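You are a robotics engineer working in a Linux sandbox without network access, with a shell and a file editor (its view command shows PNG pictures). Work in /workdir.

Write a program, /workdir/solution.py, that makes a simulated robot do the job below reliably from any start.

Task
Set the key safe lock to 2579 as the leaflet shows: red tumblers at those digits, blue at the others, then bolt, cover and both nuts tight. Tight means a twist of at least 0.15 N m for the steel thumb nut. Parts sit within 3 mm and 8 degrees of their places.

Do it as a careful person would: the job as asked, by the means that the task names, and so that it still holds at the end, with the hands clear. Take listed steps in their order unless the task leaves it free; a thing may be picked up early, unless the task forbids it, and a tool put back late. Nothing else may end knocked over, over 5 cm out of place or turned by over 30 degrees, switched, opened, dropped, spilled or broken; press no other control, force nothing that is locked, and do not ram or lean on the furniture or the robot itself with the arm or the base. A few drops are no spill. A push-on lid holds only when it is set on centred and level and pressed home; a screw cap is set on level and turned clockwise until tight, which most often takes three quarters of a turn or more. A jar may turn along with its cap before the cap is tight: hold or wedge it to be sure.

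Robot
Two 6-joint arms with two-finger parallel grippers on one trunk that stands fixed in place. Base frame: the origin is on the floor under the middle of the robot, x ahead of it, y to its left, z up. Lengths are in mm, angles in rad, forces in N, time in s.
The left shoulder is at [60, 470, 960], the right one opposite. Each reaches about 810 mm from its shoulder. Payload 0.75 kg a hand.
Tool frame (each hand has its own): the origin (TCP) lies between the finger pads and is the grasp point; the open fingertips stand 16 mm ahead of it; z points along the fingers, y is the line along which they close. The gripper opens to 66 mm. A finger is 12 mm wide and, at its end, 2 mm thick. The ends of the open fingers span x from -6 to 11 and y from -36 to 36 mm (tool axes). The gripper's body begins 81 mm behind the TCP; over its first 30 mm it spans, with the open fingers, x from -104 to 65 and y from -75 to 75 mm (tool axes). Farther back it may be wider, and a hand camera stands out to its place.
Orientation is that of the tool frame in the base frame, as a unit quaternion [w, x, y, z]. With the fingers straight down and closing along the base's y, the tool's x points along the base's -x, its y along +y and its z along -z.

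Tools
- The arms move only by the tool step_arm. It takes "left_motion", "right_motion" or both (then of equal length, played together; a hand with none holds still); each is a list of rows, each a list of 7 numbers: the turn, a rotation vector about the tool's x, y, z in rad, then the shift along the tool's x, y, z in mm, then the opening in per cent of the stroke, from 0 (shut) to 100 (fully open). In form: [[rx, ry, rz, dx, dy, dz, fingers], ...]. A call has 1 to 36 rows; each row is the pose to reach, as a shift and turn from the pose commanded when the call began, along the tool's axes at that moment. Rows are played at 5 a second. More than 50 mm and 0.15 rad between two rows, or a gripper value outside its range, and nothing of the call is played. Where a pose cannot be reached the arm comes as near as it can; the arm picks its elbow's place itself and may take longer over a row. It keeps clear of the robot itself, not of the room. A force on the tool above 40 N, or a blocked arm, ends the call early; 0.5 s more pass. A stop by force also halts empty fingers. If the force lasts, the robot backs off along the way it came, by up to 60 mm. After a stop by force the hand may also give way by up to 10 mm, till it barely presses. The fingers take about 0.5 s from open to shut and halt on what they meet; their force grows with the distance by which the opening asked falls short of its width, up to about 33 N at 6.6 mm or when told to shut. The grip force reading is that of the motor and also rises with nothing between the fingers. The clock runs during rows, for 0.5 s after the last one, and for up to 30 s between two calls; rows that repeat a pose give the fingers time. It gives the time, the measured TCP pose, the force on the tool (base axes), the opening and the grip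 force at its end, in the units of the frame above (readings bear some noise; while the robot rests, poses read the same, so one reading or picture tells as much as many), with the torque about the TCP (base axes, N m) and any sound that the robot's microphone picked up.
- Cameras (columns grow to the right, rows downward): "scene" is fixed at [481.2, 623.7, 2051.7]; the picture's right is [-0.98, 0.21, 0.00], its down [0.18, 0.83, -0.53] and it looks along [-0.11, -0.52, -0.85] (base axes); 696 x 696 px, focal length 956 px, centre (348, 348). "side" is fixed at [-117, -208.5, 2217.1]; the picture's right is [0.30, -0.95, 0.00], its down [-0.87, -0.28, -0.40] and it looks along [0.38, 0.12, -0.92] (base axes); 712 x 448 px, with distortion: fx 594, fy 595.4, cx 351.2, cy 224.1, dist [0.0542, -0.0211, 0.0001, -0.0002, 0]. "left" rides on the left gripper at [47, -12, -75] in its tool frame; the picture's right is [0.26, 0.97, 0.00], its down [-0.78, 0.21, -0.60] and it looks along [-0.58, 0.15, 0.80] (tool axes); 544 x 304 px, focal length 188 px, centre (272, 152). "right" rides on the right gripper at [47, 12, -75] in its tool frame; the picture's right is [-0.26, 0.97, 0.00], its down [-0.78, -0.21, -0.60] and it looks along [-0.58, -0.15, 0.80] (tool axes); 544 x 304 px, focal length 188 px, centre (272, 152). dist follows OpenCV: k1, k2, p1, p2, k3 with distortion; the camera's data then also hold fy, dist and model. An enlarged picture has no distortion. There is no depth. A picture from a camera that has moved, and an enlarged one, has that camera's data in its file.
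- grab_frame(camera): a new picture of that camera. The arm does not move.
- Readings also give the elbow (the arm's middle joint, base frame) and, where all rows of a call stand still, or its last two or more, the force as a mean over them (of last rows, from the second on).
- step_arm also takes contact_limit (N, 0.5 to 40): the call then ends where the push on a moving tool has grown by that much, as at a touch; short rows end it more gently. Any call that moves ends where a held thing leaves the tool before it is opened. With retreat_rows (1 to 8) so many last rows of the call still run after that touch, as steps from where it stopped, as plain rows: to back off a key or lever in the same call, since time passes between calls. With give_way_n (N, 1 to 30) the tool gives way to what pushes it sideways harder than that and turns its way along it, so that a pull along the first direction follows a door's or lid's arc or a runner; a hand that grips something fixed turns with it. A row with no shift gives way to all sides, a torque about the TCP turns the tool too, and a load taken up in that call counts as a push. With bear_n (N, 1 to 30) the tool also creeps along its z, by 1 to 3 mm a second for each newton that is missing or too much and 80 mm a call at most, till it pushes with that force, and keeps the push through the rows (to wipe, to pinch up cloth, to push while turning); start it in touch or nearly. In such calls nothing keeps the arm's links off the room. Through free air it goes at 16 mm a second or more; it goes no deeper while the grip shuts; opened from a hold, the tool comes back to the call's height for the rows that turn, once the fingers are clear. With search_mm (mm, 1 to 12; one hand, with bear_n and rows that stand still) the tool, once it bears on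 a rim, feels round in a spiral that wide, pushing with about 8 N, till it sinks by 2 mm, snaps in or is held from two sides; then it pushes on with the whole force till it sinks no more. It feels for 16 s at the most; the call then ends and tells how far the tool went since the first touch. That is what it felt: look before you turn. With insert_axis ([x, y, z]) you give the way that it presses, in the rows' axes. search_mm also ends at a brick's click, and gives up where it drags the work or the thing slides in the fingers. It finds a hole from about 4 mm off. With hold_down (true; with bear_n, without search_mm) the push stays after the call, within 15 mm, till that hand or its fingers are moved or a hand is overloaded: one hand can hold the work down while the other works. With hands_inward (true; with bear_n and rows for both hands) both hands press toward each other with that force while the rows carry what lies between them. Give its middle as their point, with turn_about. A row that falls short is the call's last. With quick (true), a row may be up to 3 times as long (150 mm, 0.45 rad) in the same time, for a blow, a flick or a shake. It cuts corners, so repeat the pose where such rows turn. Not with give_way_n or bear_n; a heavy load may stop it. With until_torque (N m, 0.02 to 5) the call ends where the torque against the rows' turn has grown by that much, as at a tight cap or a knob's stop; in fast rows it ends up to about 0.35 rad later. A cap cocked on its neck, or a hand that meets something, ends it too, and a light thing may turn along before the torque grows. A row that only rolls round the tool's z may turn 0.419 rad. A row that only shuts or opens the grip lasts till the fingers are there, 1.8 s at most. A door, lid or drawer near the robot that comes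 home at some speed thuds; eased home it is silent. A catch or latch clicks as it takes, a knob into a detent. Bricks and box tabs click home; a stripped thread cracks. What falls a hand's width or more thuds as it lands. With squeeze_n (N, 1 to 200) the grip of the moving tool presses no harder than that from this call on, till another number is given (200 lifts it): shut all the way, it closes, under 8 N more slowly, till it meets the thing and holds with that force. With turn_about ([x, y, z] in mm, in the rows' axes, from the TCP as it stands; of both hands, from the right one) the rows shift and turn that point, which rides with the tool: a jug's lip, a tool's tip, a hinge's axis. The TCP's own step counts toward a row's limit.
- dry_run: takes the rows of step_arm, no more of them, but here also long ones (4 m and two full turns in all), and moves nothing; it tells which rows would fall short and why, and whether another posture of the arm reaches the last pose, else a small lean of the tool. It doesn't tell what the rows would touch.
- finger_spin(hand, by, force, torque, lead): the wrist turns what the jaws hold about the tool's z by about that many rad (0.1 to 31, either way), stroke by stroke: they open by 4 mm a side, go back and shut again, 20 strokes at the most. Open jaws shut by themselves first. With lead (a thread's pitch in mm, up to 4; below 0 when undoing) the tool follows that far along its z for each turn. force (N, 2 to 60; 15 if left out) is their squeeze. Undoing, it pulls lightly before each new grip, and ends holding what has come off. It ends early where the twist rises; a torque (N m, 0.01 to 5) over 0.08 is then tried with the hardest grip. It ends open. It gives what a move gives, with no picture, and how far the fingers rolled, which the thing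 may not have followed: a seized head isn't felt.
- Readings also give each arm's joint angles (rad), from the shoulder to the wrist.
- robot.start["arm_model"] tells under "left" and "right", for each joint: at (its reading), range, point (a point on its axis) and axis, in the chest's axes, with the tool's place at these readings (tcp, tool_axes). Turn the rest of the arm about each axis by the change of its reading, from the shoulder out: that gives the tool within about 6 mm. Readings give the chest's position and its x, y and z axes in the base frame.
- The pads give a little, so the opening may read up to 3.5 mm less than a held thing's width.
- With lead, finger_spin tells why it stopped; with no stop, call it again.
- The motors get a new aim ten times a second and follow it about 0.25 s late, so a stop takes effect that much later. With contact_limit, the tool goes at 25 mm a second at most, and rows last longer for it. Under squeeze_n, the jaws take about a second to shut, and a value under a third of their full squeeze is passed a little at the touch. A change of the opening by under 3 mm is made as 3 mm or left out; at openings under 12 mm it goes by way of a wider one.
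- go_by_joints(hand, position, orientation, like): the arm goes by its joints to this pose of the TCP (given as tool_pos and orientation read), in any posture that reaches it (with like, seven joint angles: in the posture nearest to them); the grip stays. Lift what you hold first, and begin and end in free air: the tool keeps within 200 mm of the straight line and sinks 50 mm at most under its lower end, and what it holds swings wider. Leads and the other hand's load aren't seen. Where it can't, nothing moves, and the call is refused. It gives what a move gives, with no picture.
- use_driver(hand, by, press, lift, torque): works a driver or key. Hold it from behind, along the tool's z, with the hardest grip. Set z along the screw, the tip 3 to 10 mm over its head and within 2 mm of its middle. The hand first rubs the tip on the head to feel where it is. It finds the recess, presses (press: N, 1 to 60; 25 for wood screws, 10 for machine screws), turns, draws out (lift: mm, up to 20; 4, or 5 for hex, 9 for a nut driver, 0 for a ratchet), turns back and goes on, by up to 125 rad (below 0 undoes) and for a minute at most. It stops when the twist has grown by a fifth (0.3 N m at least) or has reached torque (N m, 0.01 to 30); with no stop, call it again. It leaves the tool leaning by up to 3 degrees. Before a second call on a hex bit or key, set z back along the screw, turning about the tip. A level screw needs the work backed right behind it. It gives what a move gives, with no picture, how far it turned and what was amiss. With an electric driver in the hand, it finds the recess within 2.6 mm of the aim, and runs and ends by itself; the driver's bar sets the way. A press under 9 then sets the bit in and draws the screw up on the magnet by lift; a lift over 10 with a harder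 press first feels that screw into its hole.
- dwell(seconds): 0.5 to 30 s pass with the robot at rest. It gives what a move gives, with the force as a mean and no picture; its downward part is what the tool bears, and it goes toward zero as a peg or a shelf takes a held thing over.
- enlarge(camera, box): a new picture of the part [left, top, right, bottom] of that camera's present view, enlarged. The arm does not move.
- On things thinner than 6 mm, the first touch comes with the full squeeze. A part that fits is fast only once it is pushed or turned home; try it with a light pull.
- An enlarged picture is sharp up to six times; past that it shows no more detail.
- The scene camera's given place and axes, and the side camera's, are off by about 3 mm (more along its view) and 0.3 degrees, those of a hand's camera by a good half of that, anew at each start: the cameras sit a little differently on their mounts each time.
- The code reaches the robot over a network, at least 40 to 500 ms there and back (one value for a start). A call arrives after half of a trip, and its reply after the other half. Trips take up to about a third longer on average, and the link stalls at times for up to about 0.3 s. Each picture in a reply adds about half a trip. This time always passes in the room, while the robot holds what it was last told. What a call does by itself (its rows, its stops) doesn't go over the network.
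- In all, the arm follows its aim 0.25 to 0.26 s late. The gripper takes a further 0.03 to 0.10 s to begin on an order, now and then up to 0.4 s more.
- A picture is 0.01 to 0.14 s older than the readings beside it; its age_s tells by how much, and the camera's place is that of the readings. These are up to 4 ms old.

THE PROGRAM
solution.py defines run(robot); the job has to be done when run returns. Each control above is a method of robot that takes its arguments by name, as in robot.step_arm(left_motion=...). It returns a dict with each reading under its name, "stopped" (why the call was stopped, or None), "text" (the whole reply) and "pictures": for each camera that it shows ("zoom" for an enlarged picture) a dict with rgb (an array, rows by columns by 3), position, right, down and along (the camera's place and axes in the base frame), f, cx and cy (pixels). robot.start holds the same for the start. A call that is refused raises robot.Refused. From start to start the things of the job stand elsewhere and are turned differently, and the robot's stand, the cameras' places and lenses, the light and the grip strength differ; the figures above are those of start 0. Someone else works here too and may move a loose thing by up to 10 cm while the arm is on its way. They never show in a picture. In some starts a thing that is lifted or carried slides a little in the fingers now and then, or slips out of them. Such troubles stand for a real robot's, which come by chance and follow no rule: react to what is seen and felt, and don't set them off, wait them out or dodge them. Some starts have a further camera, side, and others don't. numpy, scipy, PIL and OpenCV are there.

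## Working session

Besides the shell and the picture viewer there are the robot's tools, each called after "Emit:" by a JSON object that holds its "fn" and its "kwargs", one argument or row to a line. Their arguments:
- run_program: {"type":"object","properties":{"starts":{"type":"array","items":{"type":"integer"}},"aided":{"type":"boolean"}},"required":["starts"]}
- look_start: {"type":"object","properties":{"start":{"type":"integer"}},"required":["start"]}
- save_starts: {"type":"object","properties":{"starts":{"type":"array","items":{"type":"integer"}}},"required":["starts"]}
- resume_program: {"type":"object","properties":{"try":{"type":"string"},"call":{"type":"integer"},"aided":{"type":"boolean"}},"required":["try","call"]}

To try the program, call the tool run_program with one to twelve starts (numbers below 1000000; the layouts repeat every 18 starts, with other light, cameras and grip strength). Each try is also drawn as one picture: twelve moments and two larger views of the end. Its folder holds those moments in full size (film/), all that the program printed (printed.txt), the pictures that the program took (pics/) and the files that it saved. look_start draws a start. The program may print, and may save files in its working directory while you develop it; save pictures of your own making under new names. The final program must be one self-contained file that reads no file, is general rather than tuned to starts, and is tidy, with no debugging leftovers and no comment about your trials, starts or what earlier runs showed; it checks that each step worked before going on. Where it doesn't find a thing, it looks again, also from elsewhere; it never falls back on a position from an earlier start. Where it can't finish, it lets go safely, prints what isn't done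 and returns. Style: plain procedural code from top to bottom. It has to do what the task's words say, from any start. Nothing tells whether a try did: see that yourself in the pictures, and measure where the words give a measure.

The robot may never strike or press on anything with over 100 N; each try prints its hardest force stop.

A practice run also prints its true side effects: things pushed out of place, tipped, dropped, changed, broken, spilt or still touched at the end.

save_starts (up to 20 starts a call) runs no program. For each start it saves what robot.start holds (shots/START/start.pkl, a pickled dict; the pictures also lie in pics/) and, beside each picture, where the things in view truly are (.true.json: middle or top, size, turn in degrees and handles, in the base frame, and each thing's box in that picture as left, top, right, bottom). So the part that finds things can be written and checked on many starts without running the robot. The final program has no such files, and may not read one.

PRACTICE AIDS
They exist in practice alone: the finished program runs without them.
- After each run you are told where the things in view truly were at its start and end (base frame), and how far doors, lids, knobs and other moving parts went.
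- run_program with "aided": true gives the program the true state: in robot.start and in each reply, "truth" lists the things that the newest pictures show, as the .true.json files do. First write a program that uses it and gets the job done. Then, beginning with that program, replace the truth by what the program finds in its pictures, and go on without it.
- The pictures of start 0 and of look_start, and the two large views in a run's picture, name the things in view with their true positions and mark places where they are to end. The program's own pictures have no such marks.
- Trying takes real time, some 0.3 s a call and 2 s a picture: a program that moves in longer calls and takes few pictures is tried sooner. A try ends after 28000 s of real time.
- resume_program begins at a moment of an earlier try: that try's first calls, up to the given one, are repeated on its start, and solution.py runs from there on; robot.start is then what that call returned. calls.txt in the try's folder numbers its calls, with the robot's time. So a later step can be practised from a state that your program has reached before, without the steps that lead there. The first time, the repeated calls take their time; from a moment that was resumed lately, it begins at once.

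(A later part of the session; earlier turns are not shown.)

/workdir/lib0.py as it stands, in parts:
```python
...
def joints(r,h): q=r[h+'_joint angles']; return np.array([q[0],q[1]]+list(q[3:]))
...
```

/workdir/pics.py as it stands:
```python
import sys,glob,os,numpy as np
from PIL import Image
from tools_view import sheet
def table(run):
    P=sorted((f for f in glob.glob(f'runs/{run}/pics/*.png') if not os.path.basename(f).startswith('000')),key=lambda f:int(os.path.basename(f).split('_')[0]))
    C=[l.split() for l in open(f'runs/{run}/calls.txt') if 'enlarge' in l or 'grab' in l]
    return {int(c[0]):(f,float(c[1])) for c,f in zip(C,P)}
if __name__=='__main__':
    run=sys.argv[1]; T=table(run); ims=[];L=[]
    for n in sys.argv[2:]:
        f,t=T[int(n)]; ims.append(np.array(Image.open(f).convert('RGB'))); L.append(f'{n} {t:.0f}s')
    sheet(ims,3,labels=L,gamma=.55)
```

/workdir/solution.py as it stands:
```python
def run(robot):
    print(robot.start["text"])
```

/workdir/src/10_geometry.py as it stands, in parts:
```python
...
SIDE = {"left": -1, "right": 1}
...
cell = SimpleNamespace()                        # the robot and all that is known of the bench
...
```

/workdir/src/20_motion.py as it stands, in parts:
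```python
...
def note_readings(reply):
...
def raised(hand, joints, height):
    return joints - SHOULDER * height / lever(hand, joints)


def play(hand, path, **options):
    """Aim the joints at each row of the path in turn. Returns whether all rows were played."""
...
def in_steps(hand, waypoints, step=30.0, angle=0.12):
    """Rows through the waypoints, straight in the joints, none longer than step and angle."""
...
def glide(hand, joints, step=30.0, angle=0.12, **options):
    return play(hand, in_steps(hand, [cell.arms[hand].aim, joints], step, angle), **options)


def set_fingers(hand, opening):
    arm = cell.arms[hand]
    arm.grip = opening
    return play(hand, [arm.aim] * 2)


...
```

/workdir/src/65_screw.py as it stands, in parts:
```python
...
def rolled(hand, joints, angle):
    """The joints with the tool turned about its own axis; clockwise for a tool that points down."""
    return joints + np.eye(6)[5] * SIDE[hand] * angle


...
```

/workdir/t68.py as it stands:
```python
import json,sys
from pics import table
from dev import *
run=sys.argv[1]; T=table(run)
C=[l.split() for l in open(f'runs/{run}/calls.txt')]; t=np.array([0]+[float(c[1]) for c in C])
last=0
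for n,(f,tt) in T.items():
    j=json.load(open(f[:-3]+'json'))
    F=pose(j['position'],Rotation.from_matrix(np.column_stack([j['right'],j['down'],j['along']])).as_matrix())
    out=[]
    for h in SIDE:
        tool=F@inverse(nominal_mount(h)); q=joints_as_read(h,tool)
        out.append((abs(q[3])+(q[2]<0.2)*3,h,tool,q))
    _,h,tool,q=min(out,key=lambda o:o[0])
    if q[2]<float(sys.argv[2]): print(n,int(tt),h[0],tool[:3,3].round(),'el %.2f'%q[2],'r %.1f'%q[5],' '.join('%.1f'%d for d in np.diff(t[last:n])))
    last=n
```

```bash
cd /workdir; ls -la --time-style=full-iso runs/031_start85 runs/031_start85/film runs/029_start49 | head -50; ls runs/031_start85/pics | head; cat runs/031_start85/printed.txt; tail -3 runs/031_start85/calls.txt; ls -la --time-style=full-iso runs/030_start85 runs/030_start69 runs/030_start45
```

```text
runs/029_start49:
total 26924
drwxr-xr-x  4 agent agent     4096 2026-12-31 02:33:42.706663864 +0000 .
drwxr-xr-x 81 agent agent     4096 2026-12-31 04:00:11.962430821 +0000 ..
-rw-r--r--  1 agent agent    44725 1970-01-01 00:00:00.000000000 +0000 calls.txt
drwxr-xr-x  2 agent agent     4096 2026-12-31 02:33:42.586663870 +0000 film
-rw-r--r--  1 agent agent  1208038 1970-01-01 00:00:00.000000000 +0000 film.png
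-rw-r--r--  1 agent agent 25983624 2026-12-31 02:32:39.886666685 +0000 log.pkl
drwxr-xr-x  2 agent agent    12288 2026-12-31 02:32:32.686598175 +0000 pics
-rw-r--r--  1 agent agent       99 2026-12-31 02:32:39.898666685 +0000 printed.txt
-rw-r--r--  1 agent agent   186740 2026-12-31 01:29:53.278449504 +0000 solution.py
-rw-r--r--  1 agent agent    19052 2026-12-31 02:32:39.898666685 +0000 state.pkl
-rw-r--r--  1 agent agent    18225 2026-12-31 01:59:15.021926236 +0000 state_1054.pkl
-rw-r--r--  1 agent agent    18877 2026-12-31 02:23:31.338691320 +0000 state_1829.pkl
-rw-r--r--  1 agent agent    49716 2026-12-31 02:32:32.906666999 +0000 trace.txt

runs/031_start85:
total 1160
drwxr-xr-x  4 agent agent    4096 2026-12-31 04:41:12.110320338 +0000 .
drwxr-xr-x 81 agent agent    4096 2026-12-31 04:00:11.962430821 +0000 ..
-rw-r--r--  1 agent agent   29987 1970-01-01 00:00:00.000000000 +0000 calls.txt
drwxr-xr-x  2 agent agent    4096 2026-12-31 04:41:12.070320340 +0000 film
-rw-r--r--  1 agent agent 1129094 1970-01-01 00:00:00.000000000 +0000 film.png
drwxr-xr-x  2 agent agent    4096 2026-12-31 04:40:27.245228631 +0000 pics
-rw-r--r--  1 agent agent      46 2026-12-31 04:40:27.290322351 +0000 printed.txt
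-rw-r--r--  1 agent agent      47 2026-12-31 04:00:11.972318474 +0000 solution.py

runs/031_start85/film:
total 2356
drwxr-xr-x 2 agent agent   4096 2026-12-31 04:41:12.070320340 +0000 .
drwxr-xr-x 4 agent agent   4096 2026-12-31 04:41:12.110320338 +0000 ..
-rw-r--r-- 1 agent agent 207426 1970-01-01 00:00:00.000000000 +0000 00_0s.png
-rw-r--r-- 1 agent agent 198896 1970-01-01 00:00:00.000000000 +0000 01_52s.png
-rw-r--r-- 1 agent agent 201636 1970-01-01 00:00:00.000000000 +0000 02_113s.png
-rw-r--r-- 1 agent agent 190600 1970-01-01 00:00:00.000000000 +0000 03_196s.png
-rw-r--r-- 1 agent agent 202433 1970-01-01 00:00:00.000000000 +0000 04_344s.png
-rw-r--r-- 1 agent agent 196619 1970-01-01 00:00:00.000000000 +0000 05_532s.png
-rw-r--r-- 1 agent agent 197395 1970-01-01 00:00:00.000000000 +0000 06_861s.png
-rw-r--r-- 1 agent agent 197024 1970-01-01 00:00:00.000000000 +0000 07_1063s.png
-rw-r--r-- 1 agent agent 193741 1970-01-01 00:00:00.000000000 +0000 08_1311s.png
-rw-r--r-- 1 agent agent 195217 1970-01-01 00:00:00.000000000 +0000 09_1614s.png
-rw-r--r-- 1 agent agent 195063 1970-01-01 00:00:00.000000000 +0000 10_1984s.png
-rw-r--r-- 1 agent agent 197452 1970-01-01 00:00:00.000000000 +0000 11_2410s.png
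1454_zoom.json
1454_zoom.png
2.24 times; it has an f, cx and cy of its own
1383 2409.2 s step_arm
1384 2410.0 s step_arm
1385 2410.2 s enlarge
runs/030_start45:
total 1352
drwxr-xr-x  4 agent agent    4096 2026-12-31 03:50:35.334456716 +0000 .
drwxr-xr-x 81 agent agent    4096 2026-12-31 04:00:11.962430821 +0000 ..
-rw-r--r--  1 agent agent   46820 1970-01-01 00:00:00.000000000 +0000 calls.txt
drwxr-xr-x  2 agent agent    4096 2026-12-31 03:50:35.050456729 +0000 film
-rw-r--r--  1 agent agent 1203980 1970-01-01 00:00:00.000000000 +0000 film.png
drwxr-xr-x  2 agent agent   24576 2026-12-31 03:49:29.311327555 +0000 pics
-rw-r--r--  1 agent agent      49 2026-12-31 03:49:36.758459347 +0000 printed.txt
-rw-r--r--  1 agent agent   85876 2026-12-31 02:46:43.557870569 +0000 solution.py

runs/030_start69:
total 1440
drwxr-xr-x  4 agent agent    4096 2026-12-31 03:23:31.438529644 +0000 .
drwxr-xr-x 81 agent agent    4096 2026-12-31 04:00:11.962430821 +0000 ..
-rw-r--r--  1 agent agent   20931 1970-01-01 00:00:00.000000000 +0000 calls.txt
drwxr-xr-x  2 agent agent    4096 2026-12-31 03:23:31.182529655 +0000 film
-rw-r--r--  1 agent agent 1330069 1970-01-01 00:00:00.000000000 +0000 film.png
drwxr-xr-x  2 agent agent   16384 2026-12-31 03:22:54.255008466 +0000 pics
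-rw-r--r--  1 agent agent      49 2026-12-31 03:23:00.106531051 +0000 printed.txt
-rw-r--r--  1 agent agent   85876 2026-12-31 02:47:00.531529926 +0000 solution.py

runs/030_start85:
total 1304
drwxr-xr-x  4 agent agent    4096 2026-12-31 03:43:29.630475834 +0000 .
drwxr-xr-x 81 agent agent    4096 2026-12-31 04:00:11.962430821 +0000 ..
-rw-r--r--  1 agent agent   34744 1970-01-01 00:00:00.000000000 +0000 calls.txt
drwxr-xr-x  2 agent agent    4096 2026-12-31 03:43:29.382475845 +0000 film
-rw-r--r--  1 agent agent 1175326 1970-01-01 00:00:00.000000000 +0000 film.png
drwxr-xr-x  2 agent agent   20480 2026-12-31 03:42:25.496322276 +0000 pics
-rw-r--r--  1 agent agent      49 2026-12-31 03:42:31.646478438 +0000 printed.txt
-rw-r--r--  1 agent agent   85876 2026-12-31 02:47:16.243479192 +0000 solution.py
```

```bash
cd /workdir && python t68.py 030_start85 5 | awk '$1<=839' | cut -c1-150 | awk 'NF>10'
```

```text
4 10 l [ 430.  480. 1572.] el 0.20 r 2.3 4.3 1.9 4.3
5 12 l [ 430.  480. 1572.] el 0.20 r 2.3 
8 16 r [ 252. -470. 1098.] el 1.94 r -0.0 2.5 1.9
11 23 l [ 406.  -94. 1023.] el 0.88 r 1.9 5.1 0.9
15 34 r [ 514. -147. 1024.] el 1.18 r 2.7 5.3 4.8 1.5
17 39 r [ 459.  -90. 1045.] el 0.84 r 1.9 4.7
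20 48 r [ 464. -167. 1007.] el 1.39 r -1.3 5.2 3.5
22 52 r [ 461. -120. 1044.] el 0.53 r -1.1 3.2
25 60 r [ 420. -155. 1015.] el 1.89 r 1.2 5.4 3.0
26 61 l [ 249.  469. 1100.] el 1.94 r -0.0 
30 72 l [ 407.  -89. 1025.] el 0.92 r 2.4 4.3 4.7 2.1
32 76 l [ 474.  -12. 1019.] el 0.82 r 2.5 4.0
36 91 l [ 415.  -36. 1011.] el 1.24 r -2.6 5.4 4.7 4.5
40 103 l [ 432.  -52. 1029.] el 0.81 r 1.3 5.4 4.7 2.1
42 107 l [ 422.  -41. 1004.] el 1.18 r 1.7 3.4
45 117 l [ 465.  -42. 1031.] el 0.97 r -2.2 5.2 4.5
49 128 r [ 422. -428. 1068.] el 1.59 r -0.1 5.4 3.3 2.7
52 137 r [ 489. -304. 1071.] el 1.42 r -2.4 4.9 3.6
54 142 r [ 561. -481. 1046.] el 0.84 r -2.6 4.4
56 145 r [ 522. -213. 1068.] el 1.05 r -2.7 3.6
59 152 l [ 383.  -92. 1049.] el 0.84 r 2.0 4.8 1.7
62 162 r [ 403. -254. 1056.] el 2.04 r 2.1 4.8 4.7
66 173 l [ 377.  114. 1071.] el 1.24 r 0.7 4.9 1.7 4.3
69 180 l [ 521.  139. 1068.] el 0.95 r 2.8 4.8 2.2
71 185 l [ 402.   31. 1079.] el 0.76 r 2.2 4.4
74 191 l [ 490.  376. 1061.] el 1.80 r 2.8 4.9 1.5
77 199 l [ 431.  194. 1051.] el 0.76 r 1.3 4.8 3.1
80 207 l [ 368.  306. 1041.] el 2.15 r -0.8 4.8 2.4
86 251 r [387.  17. 983.] el 0.73 r 2.5 34.8 1.4 4.7 1.5 1.3
98 276 r [480. -62. 994.] el 0.55 r -2.4 1.5 3.1 1.3 1.3 1.0 0.9 1.3 2.3 5.0 4.7 3.0
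104 289 r [482. -62. 981.] el 0.53 r -2.4 3.2 2.7 4.1 2.6
115 302 r [482. -62. 977.] el 0.56 r -2.4 1.5 1.3 1.2 1.1 0.9 0.9 1.2 2.3 1.3
122 318 l [545.  93. 981.] el 0.81 r -0.2 5.9 3.2 4.8 0.8 1.3
134 336 l [380. -27. 967.] el 1.01 r -0.1 1.6 3.0 1.3 1.3 1.2 1.0 0.9 0.9 1.2 2.3 3.3
149 365 r [379. -39. 984.] el 0.94 r 0.4 3.0 2.7 1.3 1.3 1.0 0.9 0.9 1.6 2.3 5.2 1.5 4.7 1.0 1.1
159 382 r [ 488. -122.  993.] el 0.68 r -0.9 1.5 3.1 1.2 1.3 1.1 0.9 1.2 2.3 4.1
160 382 r [ 488. -122.  993.] el 0.68 r -0.9 
171 411 r [ 488. -125.  977.] el 0.75 r -0.9 3.2 2.7 4.0 2.7 2.7 2.7 2.7 2.6 2.7 2.7
172 411 r [ 488. -125.  977.] el 0.75 r -0.9 
180 422 r [ 489. -124.  980.] el 0.74 r -0.9 1.5 1.3 1.3 1.0 1.6 2.3 1.2
181 422 r [ 489. -124.  980.] el 0.74 r -0.9 
186 439 l [383. 121. 985.] el 1.35 r -2.1 6.4 4.7 2.9 2.5
200 467 l [380.  25. 971.] el 0.88 r 2.5 1.5 3.1 2.7 1.2 1.3 1.1 0.8 1.1 1.3 2.2 4.8 4.7 2.5
217 496 r [379.   6. 984.] el 0.72 r 2.5 3.2 1.3 1.3 0.9 0.8 0.9 0.8 0.9 0.9 1.5 2.3 5.1 1.1 4.7 1.3 1.0
229 514 r [456. -68. 993.] el 0.66 r 2.3 1.5 3.1 2.7 1.3 1.2 1.1 0.9 1.0 1.2 2.3 2.3
234 524 r [456. -67. 980.] el 0.65 r 2.3 3.1 2.7 2.6
243 536 r [455. -68. 982.] el 0.66 r 2.3 1.6 1.3 1.3 2.4 1.5 2.3 1.2
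249 552 l [489. 206. 992.] el 1.10 r 0.6 7.4 0.9 4.1 2.5
261 571 l [381.  21. 968.] el 0.75 r 2.5 1.6 3.1 1.2 1.3 1.1 0.8 0.9 1.3 2.3 4.8 0.9
277 601 r [377.   3. 985.] el 0.75 r 2.5 3.2 2.7 1.3 1.2 1.1 0.9 0.9 0.9 1.6 2.3 5.5 1.1 4.7 1.3 1.0
292 632 r [ 450. -105.  982.] el 0.99 r -2.4 1.6 3.1 2.6 2.7 1.3 1.3 1.1 0.8 0.9 1.3 2.3 4.7 4.7 2.1
293 632 r [ 450. -105.  982.] el 0.99 r -2.4 
297 641 r [ 450. -106.  976.] el 1.01 r -2.4 3.2 2.7 2.6
298 641 r [ 450. -106.  976.] el 1.01 r -2.4 
308 653 r [ 449. -107.  986.] el 1.01 r -2.4 1.6 1.3 1.3 1.1 0.8 0.9 1.1 2.2 1.3
309 653 r [ 449. -107.  987.] el 1.01 r -2.4 
315 671 l [515.  43. 984.] el 0.67 r 2.3 6.7 3.2 4.7 1.1 1.8
326 688 l [381.  26. 969.] el 1.33 r 2.3 1.6 3.1 1.3 1.3 1.1 0.8 1.1 1.3 2.3 2.9
340 716 r [468.  14. 982.] el 0.49 r 2.2 3.2 1.3 1.3 1.1 0.9 0.9 2.1 2.3 6.8 1.1 4.7 1.3 1.0
351 737 r [489. -52. 995.] el 0.84 r 2.1 1.6 2.9 2.7 4.1 1.2 1.3 1.1 1.2 2.3 2.7
358 752 r [489. -51. 982.] el 0.85 r 2.2 3.2 2.7 2.7 2.6 2.7
370 765 r [490. -51. 986.] el 0.84 r 2.2 1.8 1.3 1.3 0.8 0.9 0.9 0.9 1.4 2.3 1.3
374 771 r [377.   6. 988.] el 0.75 r 2.5 3.8 1.1
388 793 r [488. -89. 992.] el 0.50 r 2.2 1.6 3.1 2.7 2.7 1.2 1.3 1.1 0.9 0.8 0.9 1.3 2.3 2.6
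395 811 r [490. -89. 983.] el 0.48 r 2.2 3.2 2.7 4.1 2.7 4.0
407 824 r [490. -89. 979.] el 0.49 r 2.2 1.6 1.2 1.3 1.1 0.9 0.8 0.9 1.1 2.3 1.3
412 834 r [380.  63. 984.] el 0.58 r 0.1 5.6 2.3 1.0
425 854 r [ 488. -104.  995.] el 0.92 r -1.0 1.6 2.9 2.6 1.3 1.3 1.3 0.9 0.8 0.9 1.3 2.2 3.6
426 855 r [ 488. -104.  995.] el 0.92 r -1.0 
428 858 r [ 489. -105.  976.] el 0.96 r -1.0 3.3
429 859 r [ 489. -106.  976.] el 0.96 r -1.0 
443 877 r [ 489. -106.  982.] el 0.96 r -1.0 1.5 1.3 1.3 2.4 1.1 2.5 0.9 0.8 0.9 0.9 1.1 2.2 1.3
444 877 r [ 489. -106.  982.] el 0.96 r -1.0 
448 891 l [486. 109. 991.] el 0.76 r 2.3 6.8 4.7 2.1
459 908 l [381.  22. 974.] el 0.90 r 2.5 1.6 3.1 1.3 1.2 1.1 0.9 0.9 1.2 2.3 2.9
475 936 r [378.   3. 989.] el 0.89 r 2.5 3.1 1.3 1.2 0.9 0.9 0.9 0.8 0.9 1.5 2.5 5.5 1.1 4.8 1.3 1.1
487 957 r [456. -48. 996.] el 0.66 r 2.3 1.7 3.0 2.7 2.7 1.4 1.3 1.0 1.1 1.3 2.3 2.5
497 981 r [456. -48. 978.] el 0.82 r 2.3 3.2 4.3 2.7 2.6 2.7 2.7 2.7 2.7
507 997 r [457. -47. 976.] el 0.81 r 2.3 1.5 1.3 1.3 2.5 2.4 1.3 2.5 2.5
512 1008 r [456. -48. 980.] el 0.85 r 2.3 3.3 4.1 2.7
517 1017 r [457. -47. 979.] el 0.85 r 2.3 3.0 2.8 2.7
526 1031 r [457. -47. 986.] el 0.85 r 2.3 1.6 1.2 1.3 2.5 2.5 2.4 2.5
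529 1035 r [457. -47. 981.] el 0.84 r 2.3 3.4
535 1047 r [456. -47. 978.] el 0.83 r 2.3 3.0 2.7 2.7 2.7
545 1062 r [457. -46. 977.] el 0.83 r 2.3 1.6 1.3 1.3 2.5 2.4 1.3 2.5 2.5
555 1087 r [455. -49. 977.] el 0.88 r 2.3 3.4 4.1 2.6 2.7 2.7 2.7 2.7 2.7
564 1108 r [454. -49. 973.] el 0.91 r 2.3 3.0 4.0 2.7 2.7 2.7 2.7 2.7
579 1129 r [455. -50. 974.] el 0.91 r 2.3 1.6 1.2 2.5 1.3 1.1 0.8 2.5 0.9 2.5 0.8 1.3 2.5 1.2
586 1147 l [512. 173. 983.] el 0.95 r -2.5 6.9 0.9 4.8 3.1 1.7
595 1162 l [373.  20. 970.] el 0.85 r -2.2 1.6 3.1 1.3 1.2 1.1 1.3 2.3 3.3
609 1191 r [377.   5. 982.] el 0.77 r 2.5 3.0 1.3 1.2 1.1 1.1 0.9 1.7 2.2 5.5 3.3 4.7 1.3 1.0
620 1211 r [456. -86. 989.] el 0.83 r 2.3 1.7 3.0 2.7 2.7 1.3 1.2 1.1 1.3 2.2 2.8
625 1220 r [456. -87. 979.] el 0.83 r 2.3 3.2 2.6 2.7
634 1231 r [457. -87. 981.] el 0.83 r 2.3 1.7 1.2 1.3 1.1 1.2 2.3 1.5
640 1247 l [355. 224. 983.] el 1.78 r -1.9 7.4 4.7 2.3 1.7
652 1271 l [380.  23. 972.] el 0.87 r 2.5 1.6 3.1 1.3 1.2 1.1 0.9 1.2 2.3 4.9 4.6 1.5
666 1298 r [379.   3. 984.] el 0.76 r 2.5 3.0 1.3 1.3 0.9 0.8 0.9 1.9 2.3 5.5 1.1 4.9 1.3 1.1
681 1328 r [ 455. -120.  994.] el 0.83 r -0.9 1.6 3.0 2.7 2.7 2.7 1.4 1.3 1.0 0.9 0.9 1.3 2.3 4.8 3.7
682 1329 r [ 455. -121.  993.] el 0.83 r -0.9 
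686 1337 r [ 455. -122.  977.] el 0.87 r -0.9 3.2 2.7 2.7
687 1338 r [ 455. -122.  977.] el 0.87 r -0.9 
697 1349 r [ 455. -122.  983.] el 0.87 r -0.9 1.6 1.3 1.1 0.8 0.9 0.9 1.1 2.2 1.4
698 1350 r [ 455. -122.  983.] el 0.87 r -0.9 
701 1357 r [ 404. -439.  974.] el 1.96 r -0.0 5.5 1.1
713 1379 r [ 470. -170.  992.] el 1.08 r -1.0 1.4 3.1 2.7 2.7 1.2 1.3 0.9 0.9 1.2 2.3 4.7
714 1380 r [ 470. -170.  992.] el 1.08 r -1.0 
720 1394 r [ 472. -170.  979.] el 1.08 r -1.0 3.2 2.7 2.6 2.7 2.7
721 1394 r [ 472. -170.  979.] el 1.08 r -1.0 
731 1406 r [ 471. -170.  983.] el 1.08 r -1.0 1.6 1.3 1.3 1.2 0.9 0.9 1.2 2.3 1.3
732 1407 r [ 471. -170.  983.] el 1.07 r -1.0 
735 1412 r [ 455. -136. 1011.] el 1.22 r -1.1 1.8 2.9
738 1420 r [ 430.  -53. 1018.] el 0.91 r 2.2 4.8 3.3
740 1426 r [ 471.  -89. 1016.] el 0.53 r 2.3 5.9
743 1431 r [ 479. -306.  969.] el 1.55 r 2.0 3.7 1.3
757 1458 r [ 473.  -93. 1023.] el 0.54 r 2.3 1.6 3.1 2.7 2.7 2.7 2.8 1.3 1.3 1.0 0.9 1.3 2.2 3.2
763 1473 r [ 472.  -89. 1011.] el 0.52 r 2.3 3.1 4.1 2.6 2.7 2.7
777 1489 r [474. -88. 997.] el 0.52 r 2.3 1.4 1.3 1.3 1.2 1.3 0.9 0.9 0.8 0.9 0.9 1.2 2.3 1.3
783 1508 r [ 383. -189.  970.] el 1.65 r -1.5 10.9 4.7 1.1 1.1
796 1535 r [ 471.  -23. 1009.] el 0.48 r 2.7 1.8 2.9 2.7 1.3 1.3 1.0 0.9 1.3 2.3 4.8 4.7 1.6
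797 1535 r [ 471.  -23. 1009.] el 0.48 r 2.7 
803 1550 r [ 471.  -24. 1000.] el 0.51 r 2.7 3.2 2.7 4.1 2.7 2.7
813 1574 r [468. -24. 997.] el 0.56 r 2.7 3.0 4.1 2.6 2.7 2.7 2.7 2.6 2.7
819 1587 r [470. -23. 996.] el 0.58 r 2.7 3.0 3.9 2.7 2.7
839 1612 r [471. -22. 980.] el 0.58 r 2.1 1.7 1.3 1.2 0.8 0.9 0.9 1.1 2.4 2.5 2.5 0.9 0.8 1.1 1.1 0.9 1.2 0.9 1.6
```

```bash
cd /workdir && cat > exp/peek45.py <<'E'


def run(robot):
    np.set_printoptions(precision=2, suppress=True, linewidth=170)
    cell.robot = robot
    cell.arms = {hand: SimpleNamespace(errors=np.zeros(21), bias=np.zeros(6), grip=35) for hand in SIDE}
    last = robot.dwell(seconds=0.5)
    note_readings(last)
    hand = "right"; arm = cell.arms[hand]; arm.aim = arm.joints.copy()
    step = robot.step_arm
    class Spy:
        Refused = robot.Refused
        def step_arm(s, **k):
            r = step(**k)
            print(r['time'], r['right_tool_pos'], r['right_wrist_force'], r['right_wrist_torque'], r['right_opening'], r['right_grasp_force'], r['stopped'], [l for l in r['text'].split('\n') if 'sound' in l])
            return r
    cell.robot = Spy()
    def tell():
        T = robot.grab_frame(camera="right").get('truth') or []
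        print('   ', [(t['name'][-5:], t['centre'], t['yaw']) for t in T if t['name'] in ('steel thumb nut', 'key safe door', 'black lock cover') and t['centre'][2] > 925])
    tell()
    for k in range(3):
        set_fingers(hand, 0)
        goal = rolled(hand, raised(hand, arm.aim, -5), 2.8 - arm.aim[5])
        path = in_steps(hand, [arm.aim, goal], angle=0.14)
        for first in range(0, len(path), 20):
            ok = play(hand, path[first:first + 20], until_torque=0.1)
            if not ok: break
        tell()
        set_fingers(hand, 35)
        glide(hand, raised(hand, arm.aim, 5))
        glide(hand, rolled(hand, arm.aim, -2.8 - arm.aim[5]), angle=0.3)
        tell()
E
cat src/10_geometry.py src/20_motion.py src/30_vision.py src/65_screw.py | grep -v "^\s*trace(" > solution.py; cat exp/peek45.py >> solution.py; python -c "import solution"
```

```text
(no output)
```

Emit:
{"fn": "resume_program", "kwargs": {
  "try": "030_start45",
  "call": 738,
  "aided": true
}}

```text
start 45: the program ran to its end; ended at 1459 s after 29 calls; force stops 0; side effects: none; picture: runs/032_start45/film.png
truly, at the start (base frame, mm): blue tumbler middle [387.0, -4.0, 925.0], turned -90.0 degrees; red tumbler middle [516.0, 51.0, 919.0], turned 98.0 degrees; blue tumbler middle [281.0, -9.0, 919.0], turned -6.0 degrees; blue tumbler middle [285.0, 160.0, 919.0], turned -59.0 degrees; red tumbler middle [339.0, 30.0, 925.0], turned -90.0 degrees; blue tumbler middle [277.0, 130.0, 919.0], turned 51.0 degrees; red tumbler middle [286.0, -108.0, 919.0], turned 179.0 degrees; blue tumbler middle [274.0, 41.0, 919.0], turned 103.0 degrees; red tumbler middle [450.0, 74.0, 919.0], turned -90.0 degrees; blue tumbler middle [387.0, 30.0, 925.0], turned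 -90.0 degrees; brass latch bolt middle [274.0, -429.0, 919.0], turned -95.0 degrees; black lock cover middle [337.0, -453.0, 920.0], turned -91.0 degrees; steel thumb nut middle [422.0, -325.0, 912.0], turned 5.0 degrees; steel thumb nut middle [348.0, -333.0, 912.0], turned 39.0 degrees; key safe door middle [373.0, -196.0, 934.0], turned -90.0 degrees; tumbler block middle [363.0, 30.0, 912.0], turned -90.0 degrees
truly, at the end (base frame, mm): blue tumbler middle [391.0, -141.0, 933.0], turned -90.0 degrees; red tumbler middle [357.0, -207.0, 933.0], turned 90.0 degrees; blue tumbler middle [391.0, -185.0, 933.0], turned -91.0 degrees; blue tumbler middle [357.0, -229.0, 933.0], turned 90.0 degrees; red tumbler middle [390.0, -229.0, 933.0], turned 90.0 degrees; blue tumbler middle [357.0, -185.0, 933.0], turned 90.0 degrees; red tumbler middle [391.0, -163.0, 933.0], turned -90.0 degrees; blue tumbler middle [357.0, -141.0, 933.0], turned 90.0 degrees; red tumbler middle [357.0, -163.0, 933.0], turned 90.0 degrees; blue tumbler middle [391.0, -207.0, 933.0], turned 90.0 degrees; brass latch bolt middle [374.0, -275.0, 933.0], turned -90.0 degrees; black lock cover middle [374.0, -185.0, 948.0], turned -90.0 degrees; steel thumb nut middle [374.0, -121.0, 960.0], turned 0.0 degrees; steel thumb nut middle [348.0, -333.0, 912.0], turned 39.0 degrees; key safe door middle [374.0, -196.0, 934.0], turned -90.0 degrees; tumbler block middle [363.0, 30.0, 912.0], turned -90.0 degrees
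truly, parts that move: guide book drawer slides from 0 (shut) to 275 (open) mm: 0 at the start, 0 to 0 on the way, 0 at the end
28.0 None []
1402.5 [375.5, -121.5, 971.8] [-8.4, -8.8, -0.7] [0.3, -0.26, 0.09] 21.4 28.0 None []
1407.3 [375.8, -119.8, 971.6] [-5.6, -6.0, 0.9] [0.04, -0.07, 0.06] 21.2 28.6 None []
1408.5 [376.1, -119.9, 971.6] [-5.5, -6.5, 0.2] [0.09, -0.17, 0.05] 21.1 27.5 None []
    [('cover', [374.0, -185.0, 948.0], -90.0), ('b nut', [374.0, -121.0, 962.0], -71.0), (' door', [374.0, -196.0, 934.0], -90.0)]
1410.1 [376.5, -120.0, 970.9] [6.7, 7.2, 3.7] [-0.31, 0.29, 0.02] 35.1 0.0 None []
1411.1 [376.1, -120.6, 971.0] [-4.7, -5.3, -5.2] [0.25, -0.27, 0.02] 35.1 0.0 None []
1415.8 [376.6, -120.7, 971.6] [4.2, 3.9, 1.2] [-0.3, 0.21, -0.05] 35.1 0.0 None []
    [('cover', [374.0, -185.0, 948.0], -90.0), ('b nut', [374.0, -121.0, 962.0], -71.0), (' door', [374.0, -196.0, 934.0], -90.0)]
1417.7 [376.6, -120.3, 971.6] [7.7, 9.2, 3.1] [-0.37, 0.27, -0.01] 21.4 28.3 None []
1424.0 [375.5, -121.6, 971.5] [-6.1, -6.6, 0.6] [0.29, -0.29, 0.08] 21.2 28.1 None []
1428.7 [375.7, -119.5, 971.4] [-1.2, -1.4, 0.3] [-0.18, 0.21, 0.06] 21.1 28.5 None []
1429.9 [376.1, -119.5, 971.4] [1.6, 2.5, 2.4] [-0.27, 0.23, 0.05] 21.1 27.6 None []
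    [('cover', [374.0, -185.0, 948.0], -90.0), ('b nut', [374.0, -121.0, 961.0], -35.0), (' door', [374.0, -196.0, 934.0], -90.0)]
1431.6 [376.2, -119.8, 971.2] [5.1, 7.3, 3.0] [-0.32, 0.26, -0.01] 34.9 0.1 None []
1432.5 [375.8, -120.8, 971.4] [-5.6, -6.3, -7.5] [0.33, -0.27, 0.05] 34.9 0.0 None []
1437.3 [376.5, -120.4, 972.5] [-0.7, 0.3, -2.5] [-0.02, 0.05, -0.07] 34.9 0.1 None []
    [('cover', [374.0, -185.0, 948.0], -90.0), ('b nut', [374.0, -121.0, 961.0], -35.0), (' door', [374.0, -196.0, 934.0], -90.0)]
1438.9 [376.5, -120.2, 972.6] [2.5, 4.1, 0.0] [-0.41, 0.23, -0.04] 21.4 28.2 None []
1444.9 [375.4, -121.6, 972.1] [-3.1, -2.4, -0.3] [0.19, -0.25, 0.06] 21.2 28.4 None []
1449.6 [375.8, -119.8, 971.8] [0.6, -1.4, 1.2] [-0.13, 0.29, 0.06] 21.1 27.7 None []
1450.8 [376.0, -119.9, 971.8] [-0.7, -0.6, -0.3] [-0.21, 0.17, 0.02] 21.1 27.5 None []
    [('cover', [374.0, -185.0, 948.0], -90.0), ('b nut', [374.0, -121.0, 960.0], 0.0), (' door', [374.0, -196.0, 934.0], -90.0)]
1452.5 [376.2, -120.1, 971.8] [-4.3, -5.2, -3.0] [0.37, -0.31, 0.03] 35.1 0.1 None []
1453.6 [376.4, -120.6, 972.9] [2.7, 1.5, 0.0] [-0.14, 0.19, 0.01] 35.1 0.0 None []
1458.3 [376.3, -120.7, 972.2] [2.4, 2.3, -0.1] [-0.17, 0.13, -0.02] 35.1 0.1 None []
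    [('cover', [374.0, -185.0, 948.0], -90.0), ('b nut', [374.0, -121.0, 960.0], 0.0), (' door', [374.0, -196.0, 934.0], -90.0)]
```

```bash
cd /workdir && cat > exp/peek.py <<'E'
def run(robot):
    print({k: v for k, v in robot.start.items() if k not in ("pictures", "arm_model", "truth") and not k.startswith("chest")})
E
cp exp/peek.py solution.py; head -3 runs/032_start45/printed.txt
```

```text
    [('cover', [374.0, -185.0, 948.0], -90.0), ('b nut', [374.0, -121.0, 963.0], -109.0), (' door', [374.0, -196.0, 934.0], -90.0)]
1396.2 [376.6, -120.4, 972.1] [1.7, 3.2, 0.4] [-0.24, 0.14, 0.01] 21.4 28.0 None []
1402.5 [375.5, -121.5, 971.8] [-8.4, -8.8, -0.7] [0.3, -0.26, 0.09] 21.4 28.0 None []
```

Emit:
{"fn": "resume_program", "kwargs": {
  "try": "030_start45",
  "call": 741
}}

```text
start 45: the program ran to its end; ended at 1406 s after 0 calls; force stops 0; side effects: ks nut0 is still touched; picture: runs/033_start45/film.png
truly, at the start (base frame, mm): blue tumbler middle [387.0, -4.0, 925.0], turned -90.0 degrees; red tumbler middle [516.0, 51.0, 919.0], turned 98.0 degrees; blue tumbler middle [281.0, -9.0, 919.0], turned -6.0 degrees; blue tumbler middle [285.0, 160.0, 919.0], turned -59.0 degrees; red tumbler middle [339.0, 30.0, 925.0], turned -90.0 degrees; blue tumbler middle [277.0, 130.0, 919.0], turned 51.0 degrees; red tumbler middle [286.0, -108.0, 919.0], turned 179.0 degrees; blue tumbler middle [274.0, 41.0, 919.0], turned 103.0 degrees; red tumbler middle [450.0, 74.0, 919.0], turned -90.0 degrees; blue tumbler middle [387.0, 30.0, 925.0], turned -90.0 degrees; brass latch bolt middle [274.0, -429.0, 919.0], turned -95.0 degrees; black lock cover middle [337.0, -453.0, 920.0], turned -91.0 degrees; steel thumb nut middle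 [422.0, -325.0, 912.0], turned 5.0 degrees; steel thumb nut middle [348.0, -333.0, 912.0], turned 39.0 degrees; key safe door middle [373.0, -196.0, 934.0], turned -90.0 degrees; tumbler block middle [363.0, 30.0, 912.0], turned -90.0 degrees
truly, at the end (base frame, mm): brass latch bolt middle [374.0, -276.0, 933.0], turned -91.0 degrees; black lock cover middle [378.0, -190.0, 950.0], turned -90.0 degrees; steel thumb nut middle [375.0, -122.0, 962.0], turned -58.0 degrees; steel thumb nut middle [348.0, -333.0, 912.0], turned 39.0 degrees; key safe door middle [375.0, -197.0, 934.0], turned -90.0 degrees; tumbler block middle [363.0, 30.0, 912.0], turned -90.0 degrees; key safe leaflet middle [558.0, -196.0, 1038.0], turned -88.0 degrees; guide book drawer middle [402.0, -350.0, 787.0], slid to 0.0 (shut 0.0, open 275.0); key tray middle [418.0, 250.0, 927.0], turned -85.0 degrees; first aid drawer middle [402.0, -350.0, 627.0], slid to 0.0 (shut 0.0, open 275.0); guest soap drawer middle [402.0, 250.0, 787.0], slid to 0.0 (shut 0.0, open 275.0)
truly, parts that move: guide book drawer slides from 0 (shut) to 275 (open) mm: 0 at the start, 0 to 0 on the way, 0 at the end; guest soap drawer slides from 0 (shut) to 275 (open) mm: 0 at the start, 0 to 0 on the way, 0 at the end; first aid drawer slides from 0 (shut) to 275 (open) mm: 0 at the start, 0 to 0 on the way, 0 at the end
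{'stopped': None, 'text': "time: 1406.0\nleft_tool_pos: [248.9, 471.3, 1099.4]\nleft_orientation: [-0.001, 0.002, 1.0, -0.01]\nleft_wrist_force: [0.8, 0.0, -0.4]\nleft_wrist_torque: [-0.02, -0.01, 0.0]\nleft_opening: 18.9\nleft_grasp_force: 0.1\nleft_joint angles: [-0.026, -0.55, 0.0, 1.946, 0.019, 1.749, -0.028]\nleft_elbow: [-46.0, 467.1, 1247.1]\nright_tool_pos: [377.0, -121.4, 971.3]\nright_orientation: [0.024, 0.737, 0.675, -0.007]\nright_wrist_force: [-3.8, -5.3, -0.4]\nright_wrist_torque: [-0.02, 0.02, 0.08]\nright_opening: 21.1\nright_grasp_force: 27.8\nright_joint angles: [0.853, 0.422, 0.0, 1.276, -0.047, 1.461, 2.517]\nright_elbow: [177.1, -335.9, 1209.0]\nright joints allow a turn about the tool's z of: [0.524, -5.585]\nchest position: [0.0, -0.1, 960.0]\nchest axes: [[1.0, 0.0, 0.0], [0.0, 1.0, 0.0], [0.0, 0.0, 1.0]]", 'time': 1406.0, 'left_tool_pos': [248.9, 471.3, 1099.4], 'left_orientation': [-0.001, 0.002, 1.0, -0.01], 'left_wrist_force': [0.8, 0.0, -0.4], 'left_wrist_torque': [-0.02, -0.01, 0.0], 'left_opening': 18.9, 'left_grasp_force': 0.1, 'left_joint angles': [-0.026, -0.55, 0.0, 1.946, 0.019, 1.749, -0.028], 'left_elbow': [-46.0, 467.1, 1247.1], 'right_tool_pos': [377.0, -121.4, 971.3], 'right_orientation': [0.024, 0.737, 0.675, -0.007], 'right_wrist_force': [-3.8, -5.3, -0.4], 'right_wrist_torque': [-0.02, 0.02, 0.08], 'right_opening': 21.1, 'right_grasp_force': 27.8, 'right_joint angles': [0.853, 0.422, 0.0, 1.276, -0.047, 1.461, 2.517], 'right_elbow': [177.1, -335.9, 1209.0], "right joints allow a turn about the tool's z of": [0.524, -5.585]}
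```

```bash
cd /workdir && cat > exp/peek.py <<'E'
def run(robot):
    print({k: v for k, v in robot.start.items() if k in ("stopped", "time") or k.startswith("right_") or "sound" in k})
E
cp exp/peek.py solution.py
```

```text
(no output)
```

Emit:
{"fn": "resume_program", "kwargs": {
  "try": "030_start45",
  "call": 739
}}

```text
start 45: the program ran to its end; ended at 1395 s after 0 calls; force stops 0; side effects: ks nut0 is still touched; picture: runs/034_start45/film.png
truly, at the start (base frame, mm): blue tumbler middle [387.0, -4.0, 925.0], turned -90.0 degrees; red tumbler middle [516.0, 51.0, 919.0], turned 98.0 degrees; blue tumbler middle [281.0, -9.0, 919.0], turned -6.0 degrees; blue tumbler middle [285.0, 160.0, 919.0], turned -59.0 degrees; red tumbler middle [339.0, 30.0, 925.0], turned -90.0 degrees; blue tumbler middle [277.0, 130.0, 919.0], turned 51.0 degrees; red tumbler middle [286.0, -108.0, 919.0], turned 179.0 degrees; blue tumbler middle [274.0, 41.0, 919.0], turned 103.0 degrees; red tumbler middle [450.0, 74.0, 919.0], turned -90.0 degrees; blue tumbler middle [387.0, 30.0, 925.0], turned -90.0 degrees; brass latch bolt middle [274.0, -429.0, 919.0], turned -95.0 degrees; black lock cover middle [337.0, -453.0, 920.0], turned -91.0 degrees; steel thumb nut middle [422.0, -325.0, 912.0], turned 5.0 degrees; steel thumb nut middle [348.0, -333.0, 912.0], turned 39.0 degrees; key safe door middle [373.0, -196.0, 934.0], turned -90.0 degrees; tumbler block middle [363.0, 30.0, 912.0], turned -90.0 degrees
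truly, at the end (base frame, mm): brass latch bolt middle [374.0, -275.0, 933.0], turned -90.0 degrees; black lock cover middle [374.0, -185.0, 948.0], turned -90.0 degrees; steel thumb nut middle [374.0, -121.0, 963.0], turned -109.0 degrees; steel thumb nut middle [348.0, -333.0, 912.0], turned 39.0 degrees; key safe door middle [374.0, -196.0, 934.0], turned -90.0 degrees; tumbler block middle [363.0, 30.0, 912.0], turned -90.0 degrees; key safe leaflet middle [558.0, -196.0, 1038.0], turned -88.0 degrees; guide book drawer middle [402.0, -350.0, 787.0], slid to 0.0 (shut 0.0, open 275.0); key tray middle [418.0, 250.0, 927.0], turned -85.0 degrees; guest soap drawer middle [402.0, 250.0, 787.0], slid to 0.0 (shut 0.0, open 275.0); first aid drawer middle [402.0, -350.0, 627.0], slid to 0.0 (shut 0.0, open 275.0)
truly, parts that move: guide book drawer slides from 0 (shut) to 275 (open) mm: 0 at the start, 0 to 0 on the way, 0 at the end; guest soap drawer slides from 0 (shut) to 275 (open) mm: 0 at the start, 0 to 0 on the way, 0 at the end; first aid drawer slides from 0 (shut) to 275 (open) mm: 0 at the start, 0 to 0 on the way, 0 at the end
{'stopped': None, 'time': 1394.9, 'right_tool_pos': [376.4, -120.4, 972.2], 'right_orientation': [0.024, 0.971, 0.237, 0.007], 'right_wrist_force': [1.5, 2.9, 0.5], 'right_mean force': [2.74, 4.05, 0.35], 'right_wrist_torque': [-0.26, 0.21, 0.0], 'right_opening': 21.4, 'right_grasp_force': 28.4, 'right_joint angles': [0.855, 0.422, 0.0, 1.274, -0.049, 1.463, -2.759], 'right_elbow': [176.1, -336.0, 1209.1]}
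```

Emit:
{"fn": "resume_program", "kwargs": {
  "try": "030_start45",
  "call": 740
}}

```text
start 45: the program ran to its end; ended at 1401 s after 0 calls; force stops 0; side effects: ks nut0 is still touched; picture: runs/035_start45/film.png
truly, at the start (base frame, mm): blue tumbler middle [387.0, -4.0, 925.0], turned -90.0 degrees; red tumbler middle [516.0, 51.0, 919.0], turned 98.0 degrees; blue tumbler middle [281.0, -9.0, 919.0], turned -6.0 degrees; blue tumbler middle [285.0, 160.0, 919.0], turned -59.0 degrees; red tumbler middle [339.0, 30.0, 925.0], turned -90.0 degrees; blue tumbler middle [277.0, 130.0, 919.0], turned 51.0 degrees; red tumbler middle [286.0, -108.0, 919.0], turned 179.0 degrees; blue tumbler middle [274.0, 41.0, 919.0], turned 103.0 degrees; red tumbler middle [450.0, 74.0, 919.0], turned -90.0 degrees; blue tumbler middle [387.0, 30.0, 925.0], turned -90.0 degrees; brass latch bolt middle [274.0, -429.0, 919.0], turned -95.0 degrees; black lock cover middle [337.0, -453.0, 920.0], turned -91.0 degrees; steel thumb nut middle [422.0, -325.0, 912.0], turned 5.0 degrees; steel thumb nut middle [348.0, -333.0, 912.0], turned 39.0 degrees; key safe door middle [373.0, -196.0, 934.0], turned -90.0 degrees; tumbler block middle [363.0, 30.0, 912.0], turned -90.0 degrees
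truly, at the end (base frame, mm): brass latch bolt middle [374.0, -276.0, 933.0], turned -91.0 degrees; black lock cover middle [378.0, -190.0, 949.0], turned -90.0 degrees; steel thumb nut middle [375.0, -122.0, 962.0], turned 95.0 degrees; steel thumb nut middle [348.0, -333.0, 912.0], turned 39.0 degrees; key safe door middle [375.0, -197.0, 934.0], turned -90.0 degrees; tumbler block middle [363.0, 30.0, 912.0], turned -90.0 degrees; key safe leaflet middle [558.0, -196.0, 1038.0], turned -88.0 degrees; guide book drawer middle [402.0, -350.0, 787.0], slid to 0.0 (shut 0.0, open 275.0); key tray middle [418.0, 250.0, 927.0], turned -85.0 degrees; first aid drawer middle [402.0, -350.0, 627.0], slid to 0.0 (shut 0.0, open 275.0); guest soap drawer middle [402.0, 250.0, 787.0], slid to 0.0 (shut 0.0, open 275.0)
truly, parts that move: guide book drawer slides from 0 (shut) to 275 (open) mm: 0 at the start, 0 to 0 on the way, 0 at the end; guest soap drawer slides from 0 (shut) to 275 (open) mm: 0 at the start, 0 to 0 on the way, 0 at the end; first aid drawer slides from 0 (shut) to 275 (open) mm: 0 at the start, 0 to 0 on the way, 0 at the end
{'stopped': None, 'time': 1401.2, 'right_tool_pos': [376.6, -122.9, 971.6], 'right_orientation': [-0.003, -0.47, 0.882, -0.028], 'right_wrist_force': [-2.2, -4.7, -0.4], 'right_wrist_torque': [0.16, -0.14, 0.09], 'right_opening': 21.1, 'right_grasp_force': 27.8, 'right_joint angles': [0.853, 0.422, 0.0, 1.276, -0.051, 1.47, -0.122], 'right_elbow': [177.1, -336.9, 1209.0]}
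```

Emit:
{"fn": "resume_program", "kwargs": {
  "try": "030_start85",
  "call": 490
}}

```text
start 85: the program ran to its end; ended at 965 s after 0 calls; force stops 0; side effects: ks pin1 is still touched; picture: runs/036_start85/film.png
truly, at the start (base frame, mm): blue tumbler middle [487.0, 96.0, 925.0], turned -90.0 degrees; red tumbler middle [487.0, 198.0, 925.0], turned -90.0 degrees; blue tumbler middle [381.0, 61.0, 919.0], turned -132.0 degrees; blue tumbler middle [364.0, 219.0, 919.0], turned -150.0 degrees; red tumbler middle [388.0, 24.0, 919.0], turned 175.0 degrees; blue tumbler middle [516.0, 23.0, 919.0], turned -80.0 degrees; red tumbler middle [546.0, 83.0, 919.0], turned 39.0 degrees; blue tumbler middle [467.0, 24.0, 919.0], turned -82.0 degrees; red tumbler middle [389.0, 111.0, 919.0], turned 180.0 degrees; blue tumbler middle [518.0, 165.0, 919.0], turned -93.0 degrees; brass latch bolt middle [397.0, -442.0, 919.0], turned 2.0 degrees; black lock cover middle [478.0, -301.0, 920.0], turned 82.0 degrees; steel thumb nut middle [386.0, -194.0, 912.0], turned -8.0 degrees; steel thumb nut middle [401.0, -364.0, 912.0], turned -43.0 degrees; key safe door middle [473.0, -96.0, 934.0], turned -90.0 degrees; tumbler block middle [463.0, 130.0, 912.0], turned -90.0 degrees
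truly, at the end (base frame, mm): blue tumbler middle [457.0, -40.0, 963.0], turned -90.0 degrees; red tumbler middle [456.0, -107.0, 933.0], turned -90.0 degrees; blue tumbler middle [490.0, -107.0, 933.0], turned -90.0 degrees; blue tumbler middle [364.0, 219.0, 919.0], turned -150.0 degrees; red tumbler middle [490.0, -63.0, 933.0], turned 90.0 degrees; blue tumbler middle [490.0, -85.0, 933.0], turned -90.0 degrees; red tumbler middle [490.0, -129.0, 933.0], turned 90.0 degrees; blue tumbler middle [490.0, -41.0, 933.0], turned -90.0 degrees; red tumbler middle [456.0, -63.0, 933.0], turned 90.0 degrees; blue tumbler middle [518.0, 165.0, 919.0], turned -93.0 degrees; brass latch bolt middle [397.0, -442.0, 919.0], turned 2.0 degrees; black lock cover middle [478.0, -301.0, 920.0], turned 82.0 degrees; steel thumb nut middle [386.0, -194.0, 912.0], turned -8.0 degrees; steel thumb nut middle [401.0, -364.0, 912.0], turned -43.0 degrees; key safe door middle [473.0, -96.0, 934.0], turned -90.0 degrees; tumbler block middle [463.0, 130.0, 912.0], turned -90.0 degrees
truly, parts that move: guide book drawer slides from 0 (shut) to 275 (open) mm: 0 at the start, 0 to 0 on the way, 0 at the end
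{'stopped': None, 'time': 965.4, 'right_tool_pos': [455.2, -47.7, 986.1], 'right_orientation': [-0.079, 0.687, 0.713, 0.115], 'right_wrist_force': [6.1, 6.8, 5.1], 'right_wrist_torque': [-0.12, 0.03, 0.0], 'right_opening': 10.7, 'right_grasp_force': 32.7, 'right_joint angles': [0.761, 0.675, 0.0, 0.824, 0.169, 1.419, 2.286], 'right_elbow': [229.0, -309.0, 1157.2]}
```

Emit:
{"fn": "resume_program", "kwargs": {
  "try": "030_start85",
  "call": 580
}}

```text
start 85: the program ran to its end; ended at 1130 s after 0 calls; force stops 0; side effects: none; picture: runs/037_start85/film.png
truly, at the start (base frame, mm): blue tumbler middle [487.0, 96.0, 925.0], turned -90.0 degrees; red tumbler middle [487.0, 198.0, 925.0], turned -90.0 degrees; blue tumbler middle [381.0, 61.0, 919.0], turned -132.0 degrees; blue tumbler middle [364.0, 219.0, 919.0], turned -150.0 degrees; red tumbler middle [388.0, 24.0, 919.0], turned 175.0 degrees; blue tumbler middle [516.0, 23.0, 919.0], turned -80.0 degrees; red tumbler middle [546.0, 83.0, 919.0], turned 39.0 degrees; blue tumbler middle [467.0, 24.0, 919.0], turned -82.0 degrees; red tumbler middle [389.0, 111.0, 919.0], turned 180.0 degrees; blue tumbler middle [518.0, 165.0, 919.0], turned -93.0 degrees; brass latch bolt middle [397.0, -442.0, 919.0], turned 2.0 degrees; black lock cover middle [478.0, -301.0, 920.0], turned 82.0 degrees; steel thumb nut middle [386.0, -194.0, 912.0], turned -8.0 degrees; steel thumb nut middle [401.0, -364.0, 912.0], turned -43.0 degrees; key safe door middle [473.0, -96.0, 934.0], turned -90.0 degrees; tumbler block middle [463.0, 130.0, 912.0], turned -90.0 degrees
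truly, at the end (base frame, mm): blue tumbler middle [456.0, -41.0, 933.0], turned -90.0 degrees; red tumbler middle [456.0, -107.0, 933.0], turned -90.0 degrees; blue tumbler middle [490.0, -107.0, 933.0], turned -90.0 degrees; blue tumbler middle [364.0, 219.0, 919.0], turned -150.0 degrees; red tumbler middle [490.0, -63.0, 933.0], turned 90.0 degrees; blue tumbler middle [490.0, -85.0, 933.0], turned -90.0 degrees; red tumbler middle [490.0, -129.0, 933.0], turned 90.0 degrees; blue tumbler middle [490.0, -41.0, 933.0], turned -90.0 degrees; red tumbler middle [456.0, -63.0, 933.0], turned 90.0 degrees; blue tumbler middle [518.0, 165.0, 919.0], turned -93.0 degrees; brass latch bolt middle [397.0, -442.0, 919.0], turned 2.0 degrees; black lock cover middle [478.0, -301.0, 920.0], turned 82.0 degrees; steel thumb nut middle [386.0, -194.0, 912.0], turned -8.0 degrees; steel thumb nut middle [401.0, -364.0, 912.0], turned -43.0 degrees; key safe door middle [473.0, -96.0, 934.0], turned -90.0 degrees; tumbler block middle [463.0, 130.0, 912.0], turned -90.0 degrees
{'stopped': None, 'time': 1129.5, 'right_tool_pos': [454.0, -49.9, 974.3], 'right_orientation': [-0.096, 0.688, 0.709, 0.121], 'right_wrist_force': [15.1, 14.3, 1.7], 'right_wrist_torque': [-0.15, 0.09, 0.03], 'right_opening': 50.0, 'right_grasp_force': 0.1, 'right_joint angles': [0.747, 0.649, 0.0, 0.916, 0.209, 1.346, 2.264], 'right_elbow': [228.1, -313.9, 1163.1]}
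```

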